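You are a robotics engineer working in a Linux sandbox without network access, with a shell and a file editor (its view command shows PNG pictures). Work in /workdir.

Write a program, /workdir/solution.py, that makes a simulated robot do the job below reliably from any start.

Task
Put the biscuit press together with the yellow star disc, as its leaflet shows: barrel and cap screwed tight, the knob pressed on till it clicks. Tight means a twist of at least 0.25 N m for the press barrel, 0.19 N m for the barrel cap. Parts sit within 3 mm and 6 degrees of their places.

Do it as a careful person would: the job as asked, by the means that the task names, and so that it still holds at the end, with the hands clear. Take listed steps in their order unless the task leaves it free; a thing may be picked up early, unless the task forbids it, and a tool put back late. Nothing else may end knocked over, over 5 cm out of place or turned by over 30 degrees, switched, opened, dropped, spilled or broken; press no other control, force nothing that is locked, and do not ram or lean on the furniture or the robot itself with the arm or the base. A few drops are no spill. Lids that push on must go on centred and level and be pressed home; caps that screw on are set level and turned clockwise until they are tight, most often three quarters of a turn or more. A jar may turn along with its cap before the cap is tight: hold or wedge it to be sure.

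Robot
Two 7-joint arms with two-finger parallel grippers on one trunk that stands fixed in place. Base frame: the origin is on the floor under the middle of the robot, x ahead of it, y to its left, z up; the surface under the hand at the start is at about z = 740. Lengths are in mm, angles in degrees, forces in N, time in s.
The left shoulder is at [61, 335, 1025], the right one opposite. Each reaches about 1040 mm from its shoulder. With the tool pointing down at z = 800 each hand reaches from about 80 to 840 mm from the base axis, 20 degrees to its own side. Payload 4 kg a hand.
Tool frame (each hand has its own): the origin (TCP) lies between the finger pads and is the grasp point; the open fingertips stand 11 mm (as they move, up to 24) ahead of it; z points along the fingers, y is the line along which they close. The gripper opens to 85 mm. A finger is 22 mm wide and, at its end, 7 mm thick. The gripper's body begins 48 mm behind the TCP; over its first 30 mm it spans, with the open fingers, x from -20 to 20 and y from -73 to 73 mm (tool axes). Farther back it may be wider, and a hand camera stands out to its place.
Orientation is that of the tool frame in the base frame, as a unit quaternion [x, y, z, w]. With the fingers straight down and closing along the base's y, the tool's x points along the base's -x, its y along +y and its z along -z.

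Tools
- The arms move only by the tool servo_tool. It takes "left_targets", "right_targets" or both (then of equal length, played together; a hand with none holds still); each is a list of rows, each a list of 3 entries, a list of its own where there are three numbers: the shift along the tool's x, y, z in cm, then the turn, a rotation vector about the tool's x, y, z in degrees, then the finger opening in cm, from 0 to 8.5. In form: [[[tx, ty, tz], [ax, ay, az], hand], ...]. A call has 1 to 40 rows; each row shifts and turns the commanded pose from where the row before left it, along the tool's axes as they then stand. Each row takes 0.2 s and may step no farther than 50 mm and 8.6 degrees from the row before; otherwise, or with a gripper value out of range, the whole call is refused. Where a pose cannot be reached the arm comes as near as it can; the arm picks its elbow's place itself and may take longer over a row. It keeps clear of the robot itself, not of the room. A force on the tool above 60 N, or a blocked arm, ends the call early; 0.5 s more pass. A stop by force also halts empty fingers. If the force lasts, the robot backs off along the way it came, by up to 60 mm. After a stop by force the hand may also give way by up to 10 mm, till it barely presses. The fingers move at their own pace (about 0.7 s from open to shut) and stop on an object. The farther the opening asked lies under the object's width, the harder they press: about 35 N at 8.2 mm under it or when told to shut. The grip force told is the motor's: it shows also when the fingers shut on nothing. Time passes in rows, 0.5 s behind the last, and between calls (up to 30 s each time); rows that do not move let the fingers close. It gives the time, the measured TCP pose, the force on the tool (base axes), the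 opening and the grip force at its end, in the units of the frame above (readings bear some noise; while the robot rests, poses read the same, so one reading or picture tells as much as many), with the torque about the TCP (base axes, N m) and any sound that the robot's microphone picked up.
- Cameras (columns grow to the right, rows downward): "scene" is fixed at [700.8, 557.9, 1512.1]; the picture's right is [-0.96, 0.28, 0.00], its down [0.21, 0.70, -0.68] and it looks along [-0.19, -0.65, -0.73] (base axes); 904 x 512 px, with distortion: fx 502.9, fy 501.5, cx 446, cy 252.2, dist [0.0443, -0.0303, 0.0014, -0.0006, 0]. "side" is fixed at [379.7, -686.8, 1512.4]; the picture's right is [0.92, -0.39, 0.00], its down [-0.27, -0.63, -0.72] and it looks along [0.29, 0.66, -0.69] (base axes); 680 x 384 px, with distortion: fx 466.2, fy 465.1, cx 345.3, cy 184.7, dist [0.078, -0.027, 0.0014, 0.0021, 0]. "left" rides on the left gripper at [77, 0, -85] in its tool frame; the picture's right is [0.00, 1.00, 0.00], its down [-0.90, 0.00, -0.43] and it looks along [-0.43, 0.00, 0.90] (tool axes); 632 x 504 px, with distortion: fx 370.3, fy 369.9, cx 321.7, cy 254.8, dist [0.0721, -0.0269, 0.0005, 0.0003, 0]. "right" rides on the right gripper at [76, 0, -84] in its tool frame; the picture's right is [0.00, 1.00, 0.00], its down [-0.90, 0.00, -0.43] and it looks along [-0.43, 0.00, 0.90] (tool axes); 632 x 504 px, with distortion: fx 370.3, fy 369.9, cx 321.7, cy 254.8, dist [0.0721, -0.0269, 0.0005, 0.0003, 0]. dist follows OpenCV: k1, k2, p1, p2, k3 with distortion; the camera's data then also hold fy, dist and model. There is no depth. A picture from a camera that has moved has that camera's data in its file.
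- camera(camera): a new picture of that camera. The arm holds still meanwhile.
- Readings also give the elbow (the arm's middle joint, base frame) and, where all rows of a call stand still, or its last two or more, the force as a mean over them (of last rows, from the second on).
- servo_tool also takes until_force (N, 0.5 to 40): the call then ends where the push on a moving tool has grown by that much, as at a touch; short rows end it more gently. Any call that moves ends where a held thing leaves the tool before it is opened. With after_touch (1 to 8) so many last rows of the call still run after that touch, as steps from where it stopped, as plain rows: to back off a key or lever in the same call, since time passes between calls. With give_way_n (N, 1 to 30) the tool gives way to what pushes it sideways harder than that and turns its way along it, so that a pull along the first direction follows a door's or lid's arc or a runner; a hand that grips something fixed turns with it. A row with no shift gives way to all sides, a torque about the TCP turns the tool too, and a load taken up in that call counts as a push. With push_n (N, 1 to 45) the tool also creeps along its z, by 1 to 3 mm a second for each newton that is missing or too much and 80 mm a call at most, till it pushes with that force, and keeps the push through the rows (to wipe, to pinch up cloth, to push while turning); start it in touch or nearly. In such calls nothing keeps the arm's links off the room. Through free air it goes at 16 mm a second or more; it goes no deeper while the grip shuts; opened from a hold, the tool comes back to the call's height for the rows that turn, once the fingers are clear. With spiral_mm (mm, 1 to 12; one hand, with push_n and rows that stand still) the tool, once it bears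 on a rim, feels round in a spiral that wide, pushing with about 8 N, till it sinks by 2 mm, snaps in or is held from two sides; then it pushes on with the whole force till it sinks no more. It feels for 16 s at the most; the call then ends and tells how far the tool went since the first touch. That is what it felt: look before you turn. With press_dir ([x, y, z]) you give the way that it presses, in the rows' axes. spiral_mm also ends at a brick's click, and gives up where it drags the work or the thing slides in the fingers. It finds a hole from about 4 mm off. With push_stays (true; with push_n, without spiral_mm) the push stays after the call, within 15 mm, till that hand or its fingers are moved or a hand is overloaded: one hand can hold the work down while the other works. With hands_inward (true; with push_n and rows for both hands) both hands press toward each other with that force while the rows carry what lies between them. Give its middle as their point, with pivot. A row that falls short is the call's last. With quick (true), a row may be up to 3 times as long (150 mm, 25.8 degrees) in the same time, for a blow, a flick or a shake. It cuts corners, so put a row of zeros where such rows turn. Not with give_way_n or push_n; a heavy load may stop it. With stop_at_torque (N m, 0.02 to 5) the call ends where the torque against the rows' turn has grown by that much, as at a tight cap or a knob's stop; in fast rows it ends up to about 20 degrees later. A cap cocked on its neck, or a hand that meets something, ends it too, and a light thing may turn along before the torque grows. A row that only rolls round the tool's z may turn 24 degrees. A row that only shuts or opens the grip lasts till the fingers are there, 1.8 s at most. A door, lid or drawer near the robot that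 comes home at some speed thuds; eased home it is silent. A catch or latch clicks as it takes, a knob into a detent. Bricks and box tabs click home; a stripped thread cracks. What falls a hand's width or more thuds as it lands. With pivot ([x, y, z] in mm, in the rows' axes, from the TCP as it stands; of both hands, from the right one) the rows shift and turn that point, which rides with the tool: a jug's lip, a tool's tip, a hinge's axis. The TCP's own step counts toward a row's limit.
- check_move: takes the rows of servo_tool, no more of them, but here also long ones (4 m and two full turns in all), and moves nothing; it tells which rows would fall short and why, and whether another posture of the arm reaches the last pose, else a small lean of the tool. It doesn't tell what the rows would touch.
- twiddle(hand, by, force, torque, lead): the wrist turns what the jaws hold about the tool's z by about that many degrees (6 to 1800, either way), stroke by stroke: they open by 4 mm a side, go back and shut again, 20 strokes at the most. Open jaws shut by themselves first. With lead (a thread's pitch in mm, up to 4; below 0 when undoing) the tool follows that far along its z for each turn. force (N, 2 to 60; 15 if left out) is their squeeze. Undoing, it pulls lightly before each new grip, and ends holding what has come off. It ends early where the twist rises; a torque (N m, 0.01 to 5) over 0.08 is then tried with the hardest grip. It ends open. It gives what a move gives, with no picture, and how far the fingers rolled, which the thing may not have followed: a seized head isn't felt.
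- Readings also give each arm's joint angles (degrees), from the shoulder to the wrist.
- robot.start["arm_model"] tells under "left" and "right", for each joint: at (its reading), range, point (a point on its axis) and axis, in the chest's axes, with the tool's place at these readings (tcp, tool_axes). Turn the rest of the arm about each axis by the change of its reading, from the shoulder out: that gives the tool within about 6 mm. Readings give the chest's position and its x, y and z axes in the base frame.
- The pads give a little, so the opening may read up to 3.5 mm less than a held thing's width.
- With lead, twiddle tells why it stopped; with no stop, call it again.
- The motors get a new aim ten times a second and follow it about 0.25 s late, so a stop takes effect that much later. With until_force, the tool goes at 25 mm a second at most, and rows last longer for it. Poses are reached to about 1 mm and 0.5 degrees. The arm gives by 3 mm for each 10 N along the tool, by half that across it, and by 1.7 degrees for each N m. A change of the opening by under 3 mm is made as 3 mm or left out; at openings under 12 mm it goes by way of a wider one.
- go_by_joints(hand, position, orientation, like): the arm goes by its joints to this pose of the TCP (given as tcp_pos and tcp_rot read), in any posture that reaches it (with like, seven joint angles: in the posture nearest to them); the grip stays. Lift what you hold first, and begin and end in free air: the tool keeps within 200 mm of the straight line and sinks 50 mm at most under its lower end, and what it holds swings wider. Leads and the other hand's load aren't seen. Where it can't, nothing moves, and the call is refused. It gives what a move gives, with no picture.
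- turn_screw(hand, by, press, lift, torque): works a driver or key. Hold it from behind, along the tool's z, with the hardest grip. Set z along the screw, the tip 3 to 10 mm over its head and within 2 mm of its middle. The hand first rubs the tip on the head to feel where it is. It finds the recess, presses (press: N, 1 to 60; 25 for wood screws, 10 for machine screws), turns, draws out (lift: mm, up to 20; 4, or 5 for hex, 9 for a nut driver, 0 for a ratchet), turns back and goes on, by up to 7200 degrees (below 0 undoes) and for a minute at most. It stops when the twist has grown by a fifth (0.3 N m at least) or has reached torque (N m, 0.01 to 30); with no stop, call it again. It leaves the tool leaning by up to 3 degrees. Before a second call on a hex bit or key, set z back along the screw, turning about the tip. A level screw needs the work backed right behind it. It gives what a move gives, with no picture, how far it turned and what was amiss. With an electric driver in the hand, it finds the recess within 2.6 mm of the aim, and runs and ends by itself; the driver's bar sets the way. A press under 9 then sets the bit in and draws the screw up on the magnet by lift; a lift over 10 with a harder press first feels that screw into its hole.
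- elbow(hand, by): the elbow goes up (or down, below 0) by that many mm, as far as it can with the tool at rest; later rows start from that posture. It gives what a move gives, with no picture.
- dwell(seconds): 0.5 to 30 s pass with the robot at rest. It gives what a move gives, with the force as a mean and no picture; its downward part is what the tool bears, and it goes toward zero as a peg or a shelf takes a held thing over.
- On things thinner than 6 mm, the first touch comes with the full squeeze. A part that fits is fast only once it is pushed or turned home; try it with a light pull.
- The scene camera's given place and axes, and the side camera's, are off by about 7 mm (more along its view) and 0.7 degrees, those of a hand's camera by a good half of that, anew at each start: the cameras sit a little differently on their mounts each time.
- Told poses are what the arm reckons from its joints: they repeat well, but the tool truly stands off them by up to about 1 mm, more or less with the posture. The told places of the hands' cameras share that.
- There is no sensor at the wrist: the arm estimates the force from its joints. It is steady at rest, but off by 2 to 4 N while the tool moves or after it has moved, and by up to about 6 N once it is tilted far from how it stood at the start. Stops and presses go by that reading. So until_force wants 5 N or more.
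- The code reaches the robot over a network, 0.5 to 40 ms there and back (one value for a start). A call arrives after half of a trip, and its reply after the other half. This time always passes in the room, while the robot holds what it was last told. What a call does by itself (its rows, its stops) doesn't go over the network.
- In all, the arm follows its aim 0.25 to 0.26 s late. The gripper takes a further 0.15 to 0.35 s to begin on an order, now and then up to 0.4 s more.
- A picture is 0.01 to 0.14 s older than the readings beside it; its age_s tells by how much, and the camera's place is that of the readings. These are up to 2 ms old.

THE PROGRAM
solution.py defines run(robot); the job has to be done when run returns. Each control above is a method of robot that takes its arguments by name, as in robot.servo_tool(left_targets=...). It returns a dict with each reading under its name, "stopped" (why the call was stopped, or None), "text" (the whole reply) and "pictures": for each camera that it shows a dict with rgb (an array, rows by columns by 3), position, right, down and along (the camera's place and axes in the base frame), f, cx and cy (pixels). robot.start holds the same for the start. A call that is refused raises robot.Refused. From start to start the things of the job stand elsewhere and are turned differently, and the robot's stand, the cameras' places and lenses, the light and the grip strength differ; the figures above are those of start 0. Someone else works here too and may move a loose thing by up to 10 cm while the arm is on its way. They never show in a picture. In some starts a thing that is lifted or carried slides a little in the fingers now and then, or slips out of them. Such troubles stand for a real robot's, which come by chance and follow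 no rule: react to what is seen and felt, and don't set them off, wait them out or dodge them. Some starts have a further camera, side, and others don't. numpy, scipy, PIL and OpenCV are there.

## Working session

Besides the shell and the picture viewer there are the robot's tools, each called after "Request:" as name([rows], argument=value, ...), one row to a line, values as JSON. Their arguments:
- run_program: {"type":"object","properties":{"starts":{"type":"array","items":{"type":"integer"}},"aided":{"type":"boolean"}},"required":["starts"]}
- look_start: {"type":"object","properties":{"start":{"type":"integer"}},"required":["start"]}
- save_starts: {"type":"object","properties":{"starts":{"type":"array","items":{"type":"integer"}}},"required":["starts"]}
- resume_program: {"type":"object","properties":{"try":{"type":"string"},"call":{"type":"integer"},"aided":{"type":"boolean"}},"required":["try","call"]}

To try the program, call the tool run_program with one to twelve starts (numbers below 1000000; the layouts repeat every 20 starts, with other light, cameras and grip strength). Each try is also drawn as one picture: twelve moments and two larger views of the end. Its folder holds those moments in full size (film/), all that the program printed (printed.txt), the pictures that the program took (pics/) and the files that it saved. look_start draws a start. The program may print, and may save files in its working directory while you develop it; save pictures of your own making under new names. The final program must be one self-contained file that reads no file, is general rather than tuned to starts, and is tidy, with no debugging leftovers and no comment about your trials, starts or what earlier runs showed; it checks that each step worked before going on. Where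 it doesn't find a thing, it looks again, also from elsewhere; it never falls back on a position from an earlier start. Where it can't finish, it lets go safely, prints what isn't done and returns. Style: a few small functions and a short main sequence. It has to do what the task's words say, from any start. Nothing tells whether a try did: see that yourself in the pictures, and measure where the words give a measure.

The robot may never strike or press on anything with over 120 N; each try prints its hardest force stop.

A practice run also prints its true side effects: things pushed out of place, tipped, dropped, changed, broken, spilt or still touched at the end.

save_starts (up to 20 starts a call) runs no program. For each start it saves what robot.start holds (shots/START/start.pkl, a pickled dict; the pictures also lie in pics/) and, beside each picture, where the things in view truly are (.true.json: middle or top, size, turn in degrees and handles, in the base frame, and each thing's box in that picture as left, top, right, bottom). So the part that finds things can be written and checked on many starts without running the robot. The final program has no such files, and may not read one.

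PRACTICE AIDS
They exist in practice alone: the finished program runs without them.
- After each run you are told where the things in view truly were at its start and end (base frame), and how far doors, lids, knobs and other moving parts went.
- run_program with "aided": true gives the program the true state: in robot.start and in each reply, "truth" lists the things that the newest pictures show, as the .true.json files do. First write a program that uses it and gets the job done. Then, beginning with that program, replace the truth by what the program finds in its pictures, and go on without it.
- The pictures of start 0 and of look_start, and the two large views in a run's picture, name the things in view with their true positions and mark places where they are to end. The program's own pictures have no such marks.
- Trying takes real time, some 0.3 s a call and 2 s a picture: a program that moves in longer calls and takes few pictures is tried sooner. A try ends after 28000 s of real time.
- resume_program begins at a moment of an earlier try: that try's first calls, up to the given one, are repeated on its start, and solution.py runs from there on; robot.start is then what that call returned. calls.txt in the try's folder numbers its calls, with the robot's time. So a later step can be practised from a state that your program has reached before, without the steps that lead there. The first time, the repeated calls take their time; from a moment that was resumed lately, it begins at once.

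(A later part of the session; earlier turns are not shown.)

Request:
run_program(starts=[500,501,502,503,504,505,506,507,508,509,510,511])

```text
start 500: the program ran to its end; ended at 697 s after 391 calls; force stops 0; side effects: none; picture: runs/075_start500/film.png
truly, at the start (base frame, mm): biscuit press foot middle [582.0, -317.0, 752.0], turned -86.0 degrees; yellow star disc middle [625.0, -225.0, 761.0], turned 90.0 degrees; press plunger middle [691.0, 64.0, 813.0], turned -171.0 degrees; press barrel middle [503.0, -102.0, 763.0], turned 157.0 degrees; barrel cap middle [651.0, 244.0, 750.0], turned 109.0 degrees; plunger knob middle [511.0, 40.0, 754.0], turned 77.0 degrees; pink flower disc middle [547.0, -225.0, 761.0], turned 90.0 degrees; disc rest middle [625.0, -225.0, 749.0], turned -180.0 degrees; green clover disc middle [703.0, -225.0, 761.0], turned 90.0 degrees; biscuit press leaflet middle [845.0, -260.0, 873.0], turned -89.0 degrees; pressing block middle [530.0, 385.0, 752.0], turned 90.0 degrees
truly, at the end (base frame, mm): biscuit press foot middle [401.0, -6.0, 752.0], turned -49.0 degrees; yellow star disc middle [401.0, -5.0, 754.0], turned -159.0 degrees; press plunger middle [401.0, -6.0, 830.0], turned 119.0 degrees; press barrel middle [401.0, -6.0, 814.0], turned 119.0 degrees; barrel cap middle [401.0, -6.0, 872.0], turned 39.0 degrees; plunger knob middle [401.0, -6.0, 909.0], turned 27.0 degrees; strainer plate middle [540.0, 490.0, 748.0], turned 90.0 degrees; pressing block middle [530.0, 385.0, 752.0], turned 90.0 degrees; pressing block middle [620.0, 385.0, 752.0], turned 90.0 degrees; pressing plate middle [660.0, 490.0, 753.0], turned 90.0 degrees; pink flower disc middle [547.0, -225.0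, 761.0], turned 90.0 degrees; thrust collar middle [705.0, 385.0, 744.0], turned 90.0 degrees; disc rest middle [625.0, -225.0, 749.0], turned -180.0 degrees
truly, parts that move: brown carton back top flap turns from 90 (shut) to 0 (open) degrees: 0 at the start, 0 to 0 on the way, 0 at the end
Trouble: the foot does not lie as it did.
Trouble: the barrel does not meet the thread, so its other end goes down.
The press is put together.

start 501: the program ran to its end; ended at 622 s after 335 calls; force stops 0; side effects: none; picture: runs/075_start501/film.png
truly, at the start (base frame, mm): biscuit press foot middle [612.0, -165.0, 752.0], turned 78.0 degrees; yellow star disc middle [681.0, -310.0, 761.0], turned 81.0 degrees; press plunger middle [687.0, -221.0, 813.0], turned -102.0 degrees; press barrel middle [437.0, -1.0, 763.0], turned 48.0 degrees; barrel cap middle [617.0, -8.0, 750.0], turned -42.0 degrees; plunger knob middle [763.0, -29.0, 754.0], turned 108.0 degrees; pink flower disc middle [603.0, -298.0, 761.0], turned 81.0 degrees; disc rest middle [681.0, -310.0, 749.0], turned 171.0 degrees; green clover disc middle [758.0, -322.0, 761.0], turned 81.0 degrees; biscuit press leaflet middle [930.0, -320.0, 873.0], turned -92.0 degrees; pressing block middle [580.0, 335.0, 752.0], turned 90.0 degrees
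truly, at the end (base frame, mm): biscuit press foot middle [517.0, -80.0, 752.0], turned 21.0 degrees; yellow star disc middle [517.0, -79.0, 754.0], turned 106.0 degrees; press plunger middle [516.0, -80.0, 830.0], turned -82.0 degrees; press barrel middle [517.0, -80.0, 814.0], turned -151.0 degrees; barrel cap middle [517.0, -80.0, 872.0], turned 5.0 degrees; plunger knob middle [516.0, -80.0, 909.0], turned 32.0 degrees; pink flower disc middle [603.0, -298.0, 761.0], turned 81.0 degrees; pressing plate middle [710.0, 440.0, 753.0], turned 90.0 degrees; pressing block middle [670.0, 335.0, 752.0], turned 90.0 degrees; disc rest middle [681.0, -310.0, 749.0], turned 171.0 degrees; green clover disc middle [758.0, -322.0, 761.0], turned 81.0 degrees; thrust collar middle [755.0, 335.0, 744.0], turned 90.0 degrees
truly, parts that move: brown carton back top flap turns from 90 (shut) to 0 (open) degrees: 0 at the start, 0 to 0 on the way, 0 at the end; brown carton front top flap turns from 90 (shut) to 0 (open) degrees: 0 at the start, 0 to 0 on the way, 0 at the end
Trouble: the cap slipped out of the fingers.
The press is put together.

start 502: the program ran to its end; ended at 637 s after 338 calls; force stops 0; side effects: none; picture: runs/075_start502/film.png
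truly, at the start (base frame, mm): biscuit press foot middle [650.0, 178.0, 752.0], turned -165.0 degrees; yellow star disc middle [588.0, -277.0, 761.0], turned 92.0 degrees; press plunger middle [780.0, -49.0, 813.0], turned -141.0 degrees; press barrel middle [630.0, -71.0, 763.0], turned 177.0 degrees; barrel cap middle [656.0, -180.0, 750.0], turned -167.0 degrees; plunger knob middle [736.0, -206.0, 754.0], turned -171.0 degrees; pink flower disc middle [510.0, -280.0, 761.0], turned 92.0 degrees; disc rest middle [588.0, -277.0, 749.0], turned -178.0 degrees; pressing block middle [580.0, 335.0, 752.0], turned 90.0 degrees; green clover disc middle [666.0, -274.0, 761.0], turned 92.0 degrees; pressing block middle [670.0, 335.0, 752.0], turned 90.0 degrees; strainer plate middle [590.0, 440.0, 748.0], turned 90.0 degrees; thrust collar middle [755.0, 335.0, 744.0], turned 90.0 degrees; pressing plate middle [710.0, 440.0, 753.0], turned 90.0 degrees
truly, at the end (base frame, mm): biscuit press foot middle [462.0, -9.0, 752.0], turned -150.0 degrees; yellow star disc middle [463.0, -9.0, 754.0], turned 164.0 degrees; press plunger middle [463.0, -9.0, 830.0], turned -10.0 degrees; press barrel middle [462.0, -9.0, 814.0], turned 123.0 degrees; barrel cap middle [462.0, -9.0, 872.0], turned 149.0 degrees; plunger knob middle [463.0, -9.0, 909.0], turned -137.0 degrees; strainer plate middle [590.0, 440.0, 748.0], turned 90.0 degrees; pressing block middle [580.0, 335.0, 752.0], turned 90.0 degrees; pink flower disc middle [510.0, -280.0, 761.0], turned 92.0 degrees; disc rest middle [588.0, -277.0, 749.0], turned -178.0 degrees; pressing plate middle [710.0, 440.0, 753.0], turned 90.0 degrees; pressing block middle [670.0, 335.0, 752.0], turned 90.0 degrees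; green clover disc middle [666.0, -274.0, 761.0], turned 92.0 degrees; thrust collar middle [755.0, 335.0, 744.0], turned 90.0 degrees
The press is put together.

start 503: the program ran to its end; ended at 694 s after 380 calls; force stops 0; side effects: none; picture: runs/075_start503/film.png
truly, at the start (base frame, mm): biscuit press foot middle [668.0, -209.0, 752.0], turned 10.0 degrees; yellow star disc middle [599.0, -376.0, 761.0], turned 71.0 degrees; press plunger middle [671.0, -125.0, 813.0], turned 48.0 degrees; press barrel middle [637.0, 103.0, 763.0], turned -17.0 degrees; barrel cap middle [756.0, -211.0, 750.0], turned 110.0 degrees; plunger knob middle [519.0, -75.0, 754.0], turned 37.0 degrees; pink flower disc middle [526.0, -350.0, 761.0], turned 71.0 degrees; disc rest middle [599.0, -376.0, 749.0], turned 161.0 degrees; green clover disc middle [673.0, -402.0, 761.0], turned 71.0 degrees; pressing block middle [580.0, 285.0, 752.0], turned 90.0 degrees; pressing block middle [670.0, 285.0, 752.0], turned 90.0 degrees
truly, at the end (base frame, mm): biscuit press foot middle [420.0, 19.0, 752.0], turned 60.0 degrees; yellow star disc middle [420.0, 18.0, 754.0], turned 125.0 degrees; press plunger middle [420.0, 18.0, 830.0], turned 70.0 degrees; press barrel middle [420.0, 19.0, 814.0], turned 108.0 degrees; barrel cap middle [420.0, 19.0, 872.0], turned 26.0 degrees; plunger knob middle [420.0, 18.0, 909.0], turned 63.0 degrees; pink flower disc middle [526.0, -350.0, 761.0], turned 71.0 degrees; strainer plate middle [590.0, 390.0, 748.0], turned 90.0 degrees; disc rest middle [599.0, -376.0, 749.0], turned 161.0 degrees; green clover disc middle [673.0, -402.0, 761.0], turned 71.0 degrees; pressing block middle [580.0, 285.0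, 752.0], turned 90.0 degrees; pressing plate middle [710.0, 390.0, 753.0], turned 90.0 degrees; pressing block middle [670.0, 285.0, 752.0], turned 90.0 degrees
truly, parts that move: brown carton front top flap turns from 90 (shut) to 0 (open) degrees: 0 at the start, 0 to 0 on the way, 0 at the end
Trouble: the barrel does not meet the thread, so its other end goes down.
The press is put together.

start 504: the program ran to its end; ended at 755 s after 391 calls; force stops 0; side effects: none; picture: runs/075_start504/film.png
truly, at the start (base frame, mm): biscuit press foot middle [548.0, 57.0, 752.0], turned -12.0 degrees; yellow star disc middle [724.0, -248.0, 761.0], turned 89.0 degrees; press plunger middle [583.0, -165.0, 813.0], turned -11.0 degrees; press barrel middle [794.0, -111.0, 763.0], turned 96.0 degrees; barrel cap middle [697.0, -60.0, 750.0], turned -38.0 degrees; plunger knob middle [771.0, 233.0, 754.0], turned 5.0 degrees; pink flower disc middle [646.0, -246.0, 761.0], turned 89.0 degrees; pressing block middle [580.0, 385.0, 752.0], turned 90.0 degrees; disc rest middle [724.0, -248.0, 749.0], turned 179.0 degrees; pressing block middle [670.0, 385.0, 752.0], turned 90.0 degrees; green clover disc middle [802.0, -249.0, 761.0], turned 89.0 degrees; thrust collar middle [755.0, 385.0, 744.0], turned 90.0 degrees; strainer plate middle [590.0, 490.0, 748.0], turned 90.0 degrees
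truly, at the end (base frame, mm): biscuit press foot middle [479.0, 6.0, 752.0], turned -20.0 degrees; yellow star disc middle [479.0, 5.0, 754.0], turned -108.0 degrees; press plunger middle [479.0, 5.0, 830.0], turned -1.0 degrees; press barrel middle [479.0, 6.0, 814.0], turned 121.0 degrees; barrel cap middle [479.0, 6.0, 872.0], turned 15.0 degrees; plunger knob middle [479.0, 5.0, 909.0], turned 92.0 degrees; strainer plate middle [590.0, 490.0, 748.0], turned 90.0 degrees; pressing block middle [580.0, 385.0, 752.0], turned 90.0 degrees; pressing block middle [670.0, 385.0, 752.0], turned 90.0 degrees; pressing plate middle [710.0, 490.0, 753.0], turned 90.0 degrees; pink flower disc middle [646.0, -246.0, 761.0], turned 89.0 degrees; thrust collar middle [755.0, 385.0, 744.0], turned 90.0 degrees
truly, parts that move: brown carton front top flap turns from 90 (shut) to 0 (open) degrees: 0 at the start, 0 to 0 on the way, 0 at the end
Trouble: the barrel does not meet the thread, so its other end goes down.
The press is put together.

start 505: the program ran to its end; ended at 608 s after 323 calls; force stops 0; side effects: none; picture: runs/075_start505/film.png
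truly, at the start (base frame, mm): biscuit press foot middle [638.0, -73.0, 752.0], turned -77.0 degrees; yellow star disc middle [694.0, -295.0, 761.0], turned 78.0 degrees; press plunger middle [778.0, 93.0, 813.0], turned -135.0 degrees; press barrel middle [494.0, -139.0, 763.0], turned -30.0 degrees; barrel cap middle [479.0, -22.0, 750.0], turned -105.0 degrees; plunger knob middle [733.0, -197.0, 754.0], turned -58.0 degrees; pink flower disc middle [618.0, -279.0, 761.0], turned 78.0 degrees; pressing block middle [580.0, 335.0, 752.0], turned 90.0 degrees; disc rest middle [694.0, -295.0, 749.0], turned 168.0 degrees; pressing block middle [670.0, 335.0, 752.0], turned 90.0 degrees; green clover disc middle [770.0, -312.0, 761.0], turned 78.0 degrees; strainer plate middle [590.0, 440.0, 748.0], turned 90.0 degrees; thrust collar middle [755.0, 335.0, 744.0], turned 90.0 degrees; pressing plate middle [710.0, 440.0, 753.0], turned 90.0 degrees
truly, at the end (base frame, mm): biscuit press foot middle [592.0, 35.0, 752.0], turned -65.0 degrees; yellow star disc middle [593.0, 35.0, 754.0], turned 91.0 degrees; press plunger middle [592.0, 36.0, 830.0], turned -86.0 degrees; press barrel middle [592.0, 35.0, 814.0], turned 140.0 degrees; barrel cap middle [592.0, 35.0, 872.0], turned -79.0 degrees; plunger knob middle [592.0, 36.0, 909.0], turned -72.0 degrees; strainer plate middle [590.0, 440.0, 748.0], turned 90.0 degrees; pressing block middle [580.0, 335.0, 752.0], turned 90.0 degrees; pressing plate middle [710.0, 440.0, 753.0], turned 90.0 degrees; pink flower disc middle [618.0, -279.0, 761.0], turned 78.0 degrees; pressing block middle [670.0, 335.0, 752.0], turned 90.0 degrees; disc rest middle [694.0, -295.0, 749.0], turned 168.0 degrees; thrust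 collar middle [755.0, 335.0, 744.0], turned 90.0 degrees
truly, parts that move: brown carton back top flap turns from 90 (shut) to 0 (open) degrees: 0 at the start, 0 to 0 on the way, 0 at the end
The press is put together.

start 506: the program ran to its end; ended at 709 s after 386 calls; force stops 0; side effects: none; picture: runs/075_start506/film.png
truly, at the start (base frame, mm): biscuit press foot middle [609.0, 11.0, 752.0], turned 109.0 degrees; yellow star disc middle [620.0, -213.0, 761.0], turned 122.0 degrees; press plunger middle [497.0, -16.0, 813.0], turned 99.0 degrees; press barrel middle [746.0, -57.0, 763.0], turned -68.0 degrees; barrel cap middle [523.0, 157.0, 750.0], turned 176.0 degrees; plunger knob middle [630.0, -62.0, 754.0], turned -98.0 degrees; pink flower disc middle [554.0, -254.0, 761.0], turned 122.0 degrees; disc rest middle [620.0, -213.0, 749.0], turned -148.0 degrees; pressing block middle [530.0, 335.0, 752.0], turned 90.0 degrees; green clover disc middle [686.0, -172.0, 761.0], turned 122.0 degrees; pressing block middle [620.0, 335.0, 752.0], turned 90.0 degrees; strainer plate middle [540.0, 440.0, 748.0], turned 90.0 degrees; thrust collar middle [705.0, 335.0, 744.0], turned 90.0 degrees; pressing plate middle [660.0, 440.0, 753.0], turned 90.0 degrees; biscuit press leaflet middle [894.0, -310.0, 873.0], turned -90.0 degrees; carton leaflet middle [886.0, 130.0, 873.0], turned 90.0 degrees
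truly, at the end (base frame, mm): biscuit press foot middle [596.0, 34.0, 752.0], turned 80.0 degrees; yellow star disc middle [596.0, 33.0, 754.0], turned 123.0 degrees; press plunger middle [595.0, 34.0, 830.0], turned 112.0 degrees; press barrel middle [596.0, 34.0, 814.0], turned 23.0 degrees; barrel cap middle [596.0, 34.0, 872.0], turned 163.0 degrees; plunger knob middle [595.0, 34.0, 909.0], turned -89.0 degrees; strainer plate middle [540.0, 440.0, 748.0], turned 90.0 degrees; pressing block middle [530.0, 335.0, 752.0], turned 90.0 degrees; pressing plate middle [660.0, 440.0, 753.0], turned 90.0 degrees; pressing block middle [620.0, 335.0, 752.0], turned 90.0 degrees; pink flower disc middle [554.0, -254.0, 761.0], turned 122.0 degrees; thrust collar middle [705.0, 335.0, 744.0], turned 90.0 degrees; disc rest middle [620.0, -213.0, 749.0], turned -148.0 degrees
Trouble: the barrel does not meet the thread, so its other end goes down.
The press is put together.

start 507: the program ran to its end; ended at 635 s after 355 calls; force stops 0; side effects: none; picture: runs/075_start507/film.png
truly, at the start (base frame, mm): biscuit press foot middle [646.0, 32.0, 752.0], turned -57.0 degrees; yellow star disc middle [575.0, -251.0, 761.0], turned 55.0 degrees; press plunger middle [736.0, -235.0, 813.0], turned 30.0 degrees; press barrel middle [529.0, -51.0, 763.0], turned -63.0 degrees; barrel cap middle [667.0, -97.0, 750.0], turned 63.0 degrees; plunger knob middle [748.0, 10.0, 754.0], turned -46.0 degrees; pressing block middle [580.0, 335.0, 752.0], turned 90.0 degrees; pink flower disc middle [512.0, -206.0, 761.0], turned 55.0 degrees; pressing block middle [670.0, 335.0, 752.0], turned 90.0 degrees; disc rest middle [575.0, -251.0,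 749.0], turned 145.0 degrees; green clover disc middle [639.0, -296.0, 761.0], turned 55.0 degrees; strainer plate middle [590.0, 440.0, 748.0], turned 90.0 degrees; pressing plate middle [710.0, 440.0, 753.0], turned 90.0 degrees
truly, at the end (base frame, mm): biscuit press foot middle [396.0, 78.0, 752.0], turned -15.0 degrees; yellow star disc middle [396.0, 79.0, 754.0], turned -173.0 degrees; press plunger middle [396.0, 79.0, 830.0], turned 63.0 degrees; press barrel middle [396.0, 78.0, 814.0], turned 122.0 degrees; barrel cap middle [396.0, 78.0, 872.0], turned 85.0 degrees; plunger knob middle [396.0, 79.0, 909.0], turned -135.0 degrees; strainer plate middle [590.0, 440.0, 748.0], turned 90.0 degrees; pressing block middle [580.0, 335.0, 752.0], turned 90.0 degrees; green clover disc middle [639.0, -296.0, 761.0], turned 55.0 degrees; pressing plate middle [710.0, 440.0, 753.0], turned 90.0 degrees; pressing block middle [670.0, 335.0, 752.0], turned 90.0 degrees; disc rest middle [575.0, -251.0, 749.0], turned 145.0 degrees; pink flower disc middle [512.0, -206.0, 761.0], turned 55.0 degrees; thrust collar middle [755.0, 335.0, 744.0], turned 90.0 degrees
truly, parts that move: brown carton back top flap turns from 90 (shut) to 0 (open) degrees: 0 at the start, 0 to 0 on the way, 0 at the end
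The press is put together.

start 508: the program ran to its end; ended at 661 s after 360 calls; force stops 0; side effects: none; picture: runs/075_start508/film.png
truly, at the start (base frame, mm): biscuit press foot middle [583.0, 69.0, 752.0], turned 6.0 degrees; yellow star disc middle [715.0, -208.0, 761.0], turned 107.0 degrees; press plunger middle [645.0, -14.0, 813.0], turned 159.0 degrees; press barrel middle [734.0, 23.0, 763.0], turned -91.0 degrees; barrel cap middle [512.0, -65.0, 750.0], turned 158.0 degrees; plunger knob middle [723.0, -79.0, 754.0], turned -128.0 degrees; pressing block middle [580.0, 435.0, 752.0], turned 90.0 degrees; pink flower disc middle [641.0, -232.0, 761.0], turned 107.0 degrees; pressing block middle [670.0, 435.0, 752.0], turned 90.0 degrees; disc rest middle [715.0, -208.0, 749.0], turned -163.0 degrees
truly, at the end (base frame, mm): biscuit press foot middle [441.0, 62.0, 752.0], turned 15.0 degrees; yellow star disc middle [441.0, 62.0, 754.0], turned 150.0 degrees; press plunger middle [442.0, 62.0, 830.0], turned 176.0 degrees; press barrel middle [441.0, 62.0, 814.0], turned -138.0 degrees; barrel cap middle [441.0, 62.0, 872.0], turned 172.0 degrees; plunger knob middle [442.0, 62.0, 909.0], turned 147.0 degrees; pressing block middle [580.0, 435.0, 752.0], turned 90.0 degrees; strainer plate middle [590.0, 540.0, 748.0], turned 90.0 degrees; pink flower disc middle [641.0, -232.0, 761.0], turned 107.0 degrees
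Trouble: the barrel does not meet the thread, so its other end goes down.
The press is put together.

start 509: the program ran to its end; ended at 748 s after 403 calls; force stops 0; side effects: none; picture: runs/075_start509/film.png
truly, at the start (base frame, mm): biscuit press foot middle [739.0, 148.0, 752.0], turned 110.0 degrees; yellow star disc middle [596.0, -280.0, 761.0], turned 77.0 degrees; press plunger middle [772.0, -140.0, 813.0], turned -14.0 degrees; press barrel middle [679.0, -17.0, 763.0], turned 60.0 degrees; barrel cap middle [539.0, 118.0, 750.0], turned -151.0 degrees; plunger knob middle [531.0, 32.0, 754.0], turned 149.0 degrees; pressing block middle [580.0, 335.0, 752.0], turned 90.0 degrees; pink flower disc middle [520.0, -262.0, 761.0], turned 77.0 degrees; strainer plate middle [590.0, 440.0, 748.0], turned 90.0 degrees; pressing block middle [670.0, 335.0, 752.0], turned 90.0 degrees; disc rest middle [596.0, -280.0, 749.0], turned 167.0 degrees; green clover disc middle [672.0, -298.0, 761.0], turned 77.0 degrees; pressing plate middle [710.0, 440.0, 753.0], turned 90.0 degrees; thrust collar middle [755.0, 335.0, 744.0], turned 90.0 degrees
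truly, at the end (base frame, mm): biscuit press foot middle [404.0, -43.0, 752.0], turned -146.0 degrees; yellow star disc middle [404.0, -43.0, 754.0], turned 146.0 degrees; press plunger middle [405.0, -43.0, 830.0], turned -80.0 degrees; press barrel middle [404.0, -43.0, 814.0], turned -65.0 degrees; barrel cap middle [404.0, -43.0, 872.0], turned -157.0 degrees; plunger knob middle [405.0, -43.0, 909.0], turned 142.0 degrees; strainer plate middle [590.0, 440.0, 748.0], turned 90.0 degrees; pressing block middle [580.0, 335.0, 752.0], turned 90.0 degrees; pink flower disc middle [520.0, -262.0, 761.0], turned 77.0 degrees; disc rest middle [596.0, -280.0, 749.0], turned 167.0 degrees; pressing plate middle [710.0, 440.0, 753.0], turned 90.0 degrees; pressing block middle [670.0, 335.0, 752.0], turned 90.0 degrees; green clover disc middle [672.0, -298.0, 761.0], turned 77.0 degrees; thrust collar middle [755.0, 335.0, 744.0], turned 90.0 degrees
truly, parts that move: brown carton front top flap turns from 90 (shut) to 0 (open) degrees: 0 at the start, 0 to 0 on the way, 0 at the end
Trouble: the barrel does not meet the thread, so its other end goes down.
The press is put together.

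start 510: the program ran to its end; ended at 777 s after 415 calls; force stops 0; side effects: none; picture: runs/075_start510/film.png
truly, at the start (base frame, mm): biscuit press foot middle [622.0, -110.0, 752.0], turned -165.0 degrees; yellow star disc middle [657.0, -386.0, 761.0], turned 101.0 degrees; press plunger middle [754.0, -38.0, 813.0], turned -16.0 degrees; press barrel middle [583.0, -243.0, 763.0], turned -18.0 degrees; barrel cap middle [611.0, 68.0, 750.0], turned -96.0 degrees; plunger knob middle [699.0, -167.0, 754.0], turned -148.0 degrees; pressing block middle [580.0, 235.0, 752.0], turned 90.0 degrees; pressing block middle [670.0, 235.0, 752.0], turned 90.0 degrees; strainer plate middle [590.0, 340.0, 748.0], turned 90.0 degrees; pressing plate middle [710.0, 340.0, 753.0], turned 90.0 degrees; thrust collar middle [755.0, 235.0, 744.0], turned 90.0 degrees; pink flower disc middle [580.0, -401.0, 761.0], turned 101.0 degrees; disc rest middle [657.0, -386.0, 749.0], turned -169.0 degrees; green clover disc middle [733.0, -371.0, 761.0], turned 101.0 degrees
truly, at the end (base frame, mm): biscuit press foot middle [462.0, -9.0, 752.0], turned 152.0 degrees; yellow star disc middle [462.0, -8.0, 754.0], turned 152.0 degrees; press plunger middle [463.0, -9.0, 830.0], turned -109.0 degrees; press barrel middle [462.0, -9.0, 814.0], turned 99.0 degrees; barrel cap middle [462.0, -9.0, 872.0], turned -110.0 degrees; plunger knob middle [463.0, -9.0, 909.0], turned -123.0 degrees; pink flower disc middle [580.0, -401.0, 761.0], turned 101.0 degrees; strainer plate middle [590.0, 340.0, 748.0], turned 90.0 degrees; disc rest middle [657.0, -386.0, 749.0], turned -169.0 degrees; pressing block middle [580.0, 235.0, 752.0], turned 90.0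 degrees; green clover disc middle [733.0, -371.0, 761.0], turned 101.0 degrees; pressing plate middle [710.0, 340.0, 753.0], turned 90.0 degrees; pressing block middle [670.0, 235.0, 752.0], turned 90.0 degrees
truly, parts that move: brown carton back top flap turns from 90 (shut) to 0 (open) degrees: 0 at the start, 0 to 0 on the way, 0 at the end
Trouble: the foot slipped out of the fingers.
Trouble: the barrel does not meet the thread, so its other end goes down.
The press is put together.

start 511: the program ran to its end; ended at 616 s after 335 calls; force stops 0; side effects: none; picture: runs/075_start511/film.png
truly, at the start (base frame, mm): biscuit press foot middle [642.0, -32.0, 752.0], turned -14.0 degrees; yellow star disc middle [522.0, -308.0, 761.0], turned 66.0 degrees; press plunger middle [723.0, 11.0, 813.0], turned 103.0 degrees; press barrel middle [440.0, -138.0, 763.0], turned -31.0 degrees; barrel cap middle [644.0, 69.0, 750.0], turned -82.0 degrees; plunger knob middle [700.0, -237.0, 754.0], turned 106.0 degrees; pink flower disc middle [450.0, -277.0, 761.0], turned 66.0 degrees; disc rest middle [522.0, -308.0, 749.0], turned 156.0 degrees; green clover disc middle [593.0, -339.0, 761.0], turned 66.0 degrees; pressing block middle [530.0, 285.0, 752.0], turned 90.0 degrees; pressing block middle [620.0, 285.0, 752.0], turned 90.0 degrees; strainer plate middle [540.0, 390.0, 748.0], turned 90.0 degrees; thrust collar middle [705.0, 285.0, 744.0], turned 90.0 degrees
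truly, at the end (base frame, mm): biscuit press foot middle [502.0, 3.0, 752.0], turned -42.0 degrees; yellow star disc middle [502.0, 4.0, 754.0], turned 144.0 degrees; press plunger middle [502.0, 4.0, 830.0], turned 46.0 degrees; press barrel middle [502.0, 3.0, 814.0], turned 115.0 degrees; barrel cap middle [502.0, 3.0, 872.0], turned -94.0 degrees; plunger knob middle [502.0, 4.0, 909.0], turned 132.0 degrees; strainer plate middle [540.0, 390.0, 748.0], turned 90.0 degrees; green clover disc middle [593.0, -339.0, 761.0], turned 66.0 degrees; pink flower disc middle [450.0, -277.0, 761.0], turned 66.0 degrees; disc rest middle [522.0, -308.0, 749.0], turned 156.0 degrees; pressing block middle [530.0, 285.0, 752.0], turned 90.0 degrees; pressing plate middle [660.0, 390.0, 753.0], turned 90.0 degrees; pressing block middle [620.0, 285.0, 752.0], turned 90.0 degrees; thrust collar middle [705.0, 285.0, 744.0], turned 90.0 degrees
The press is put together.
```

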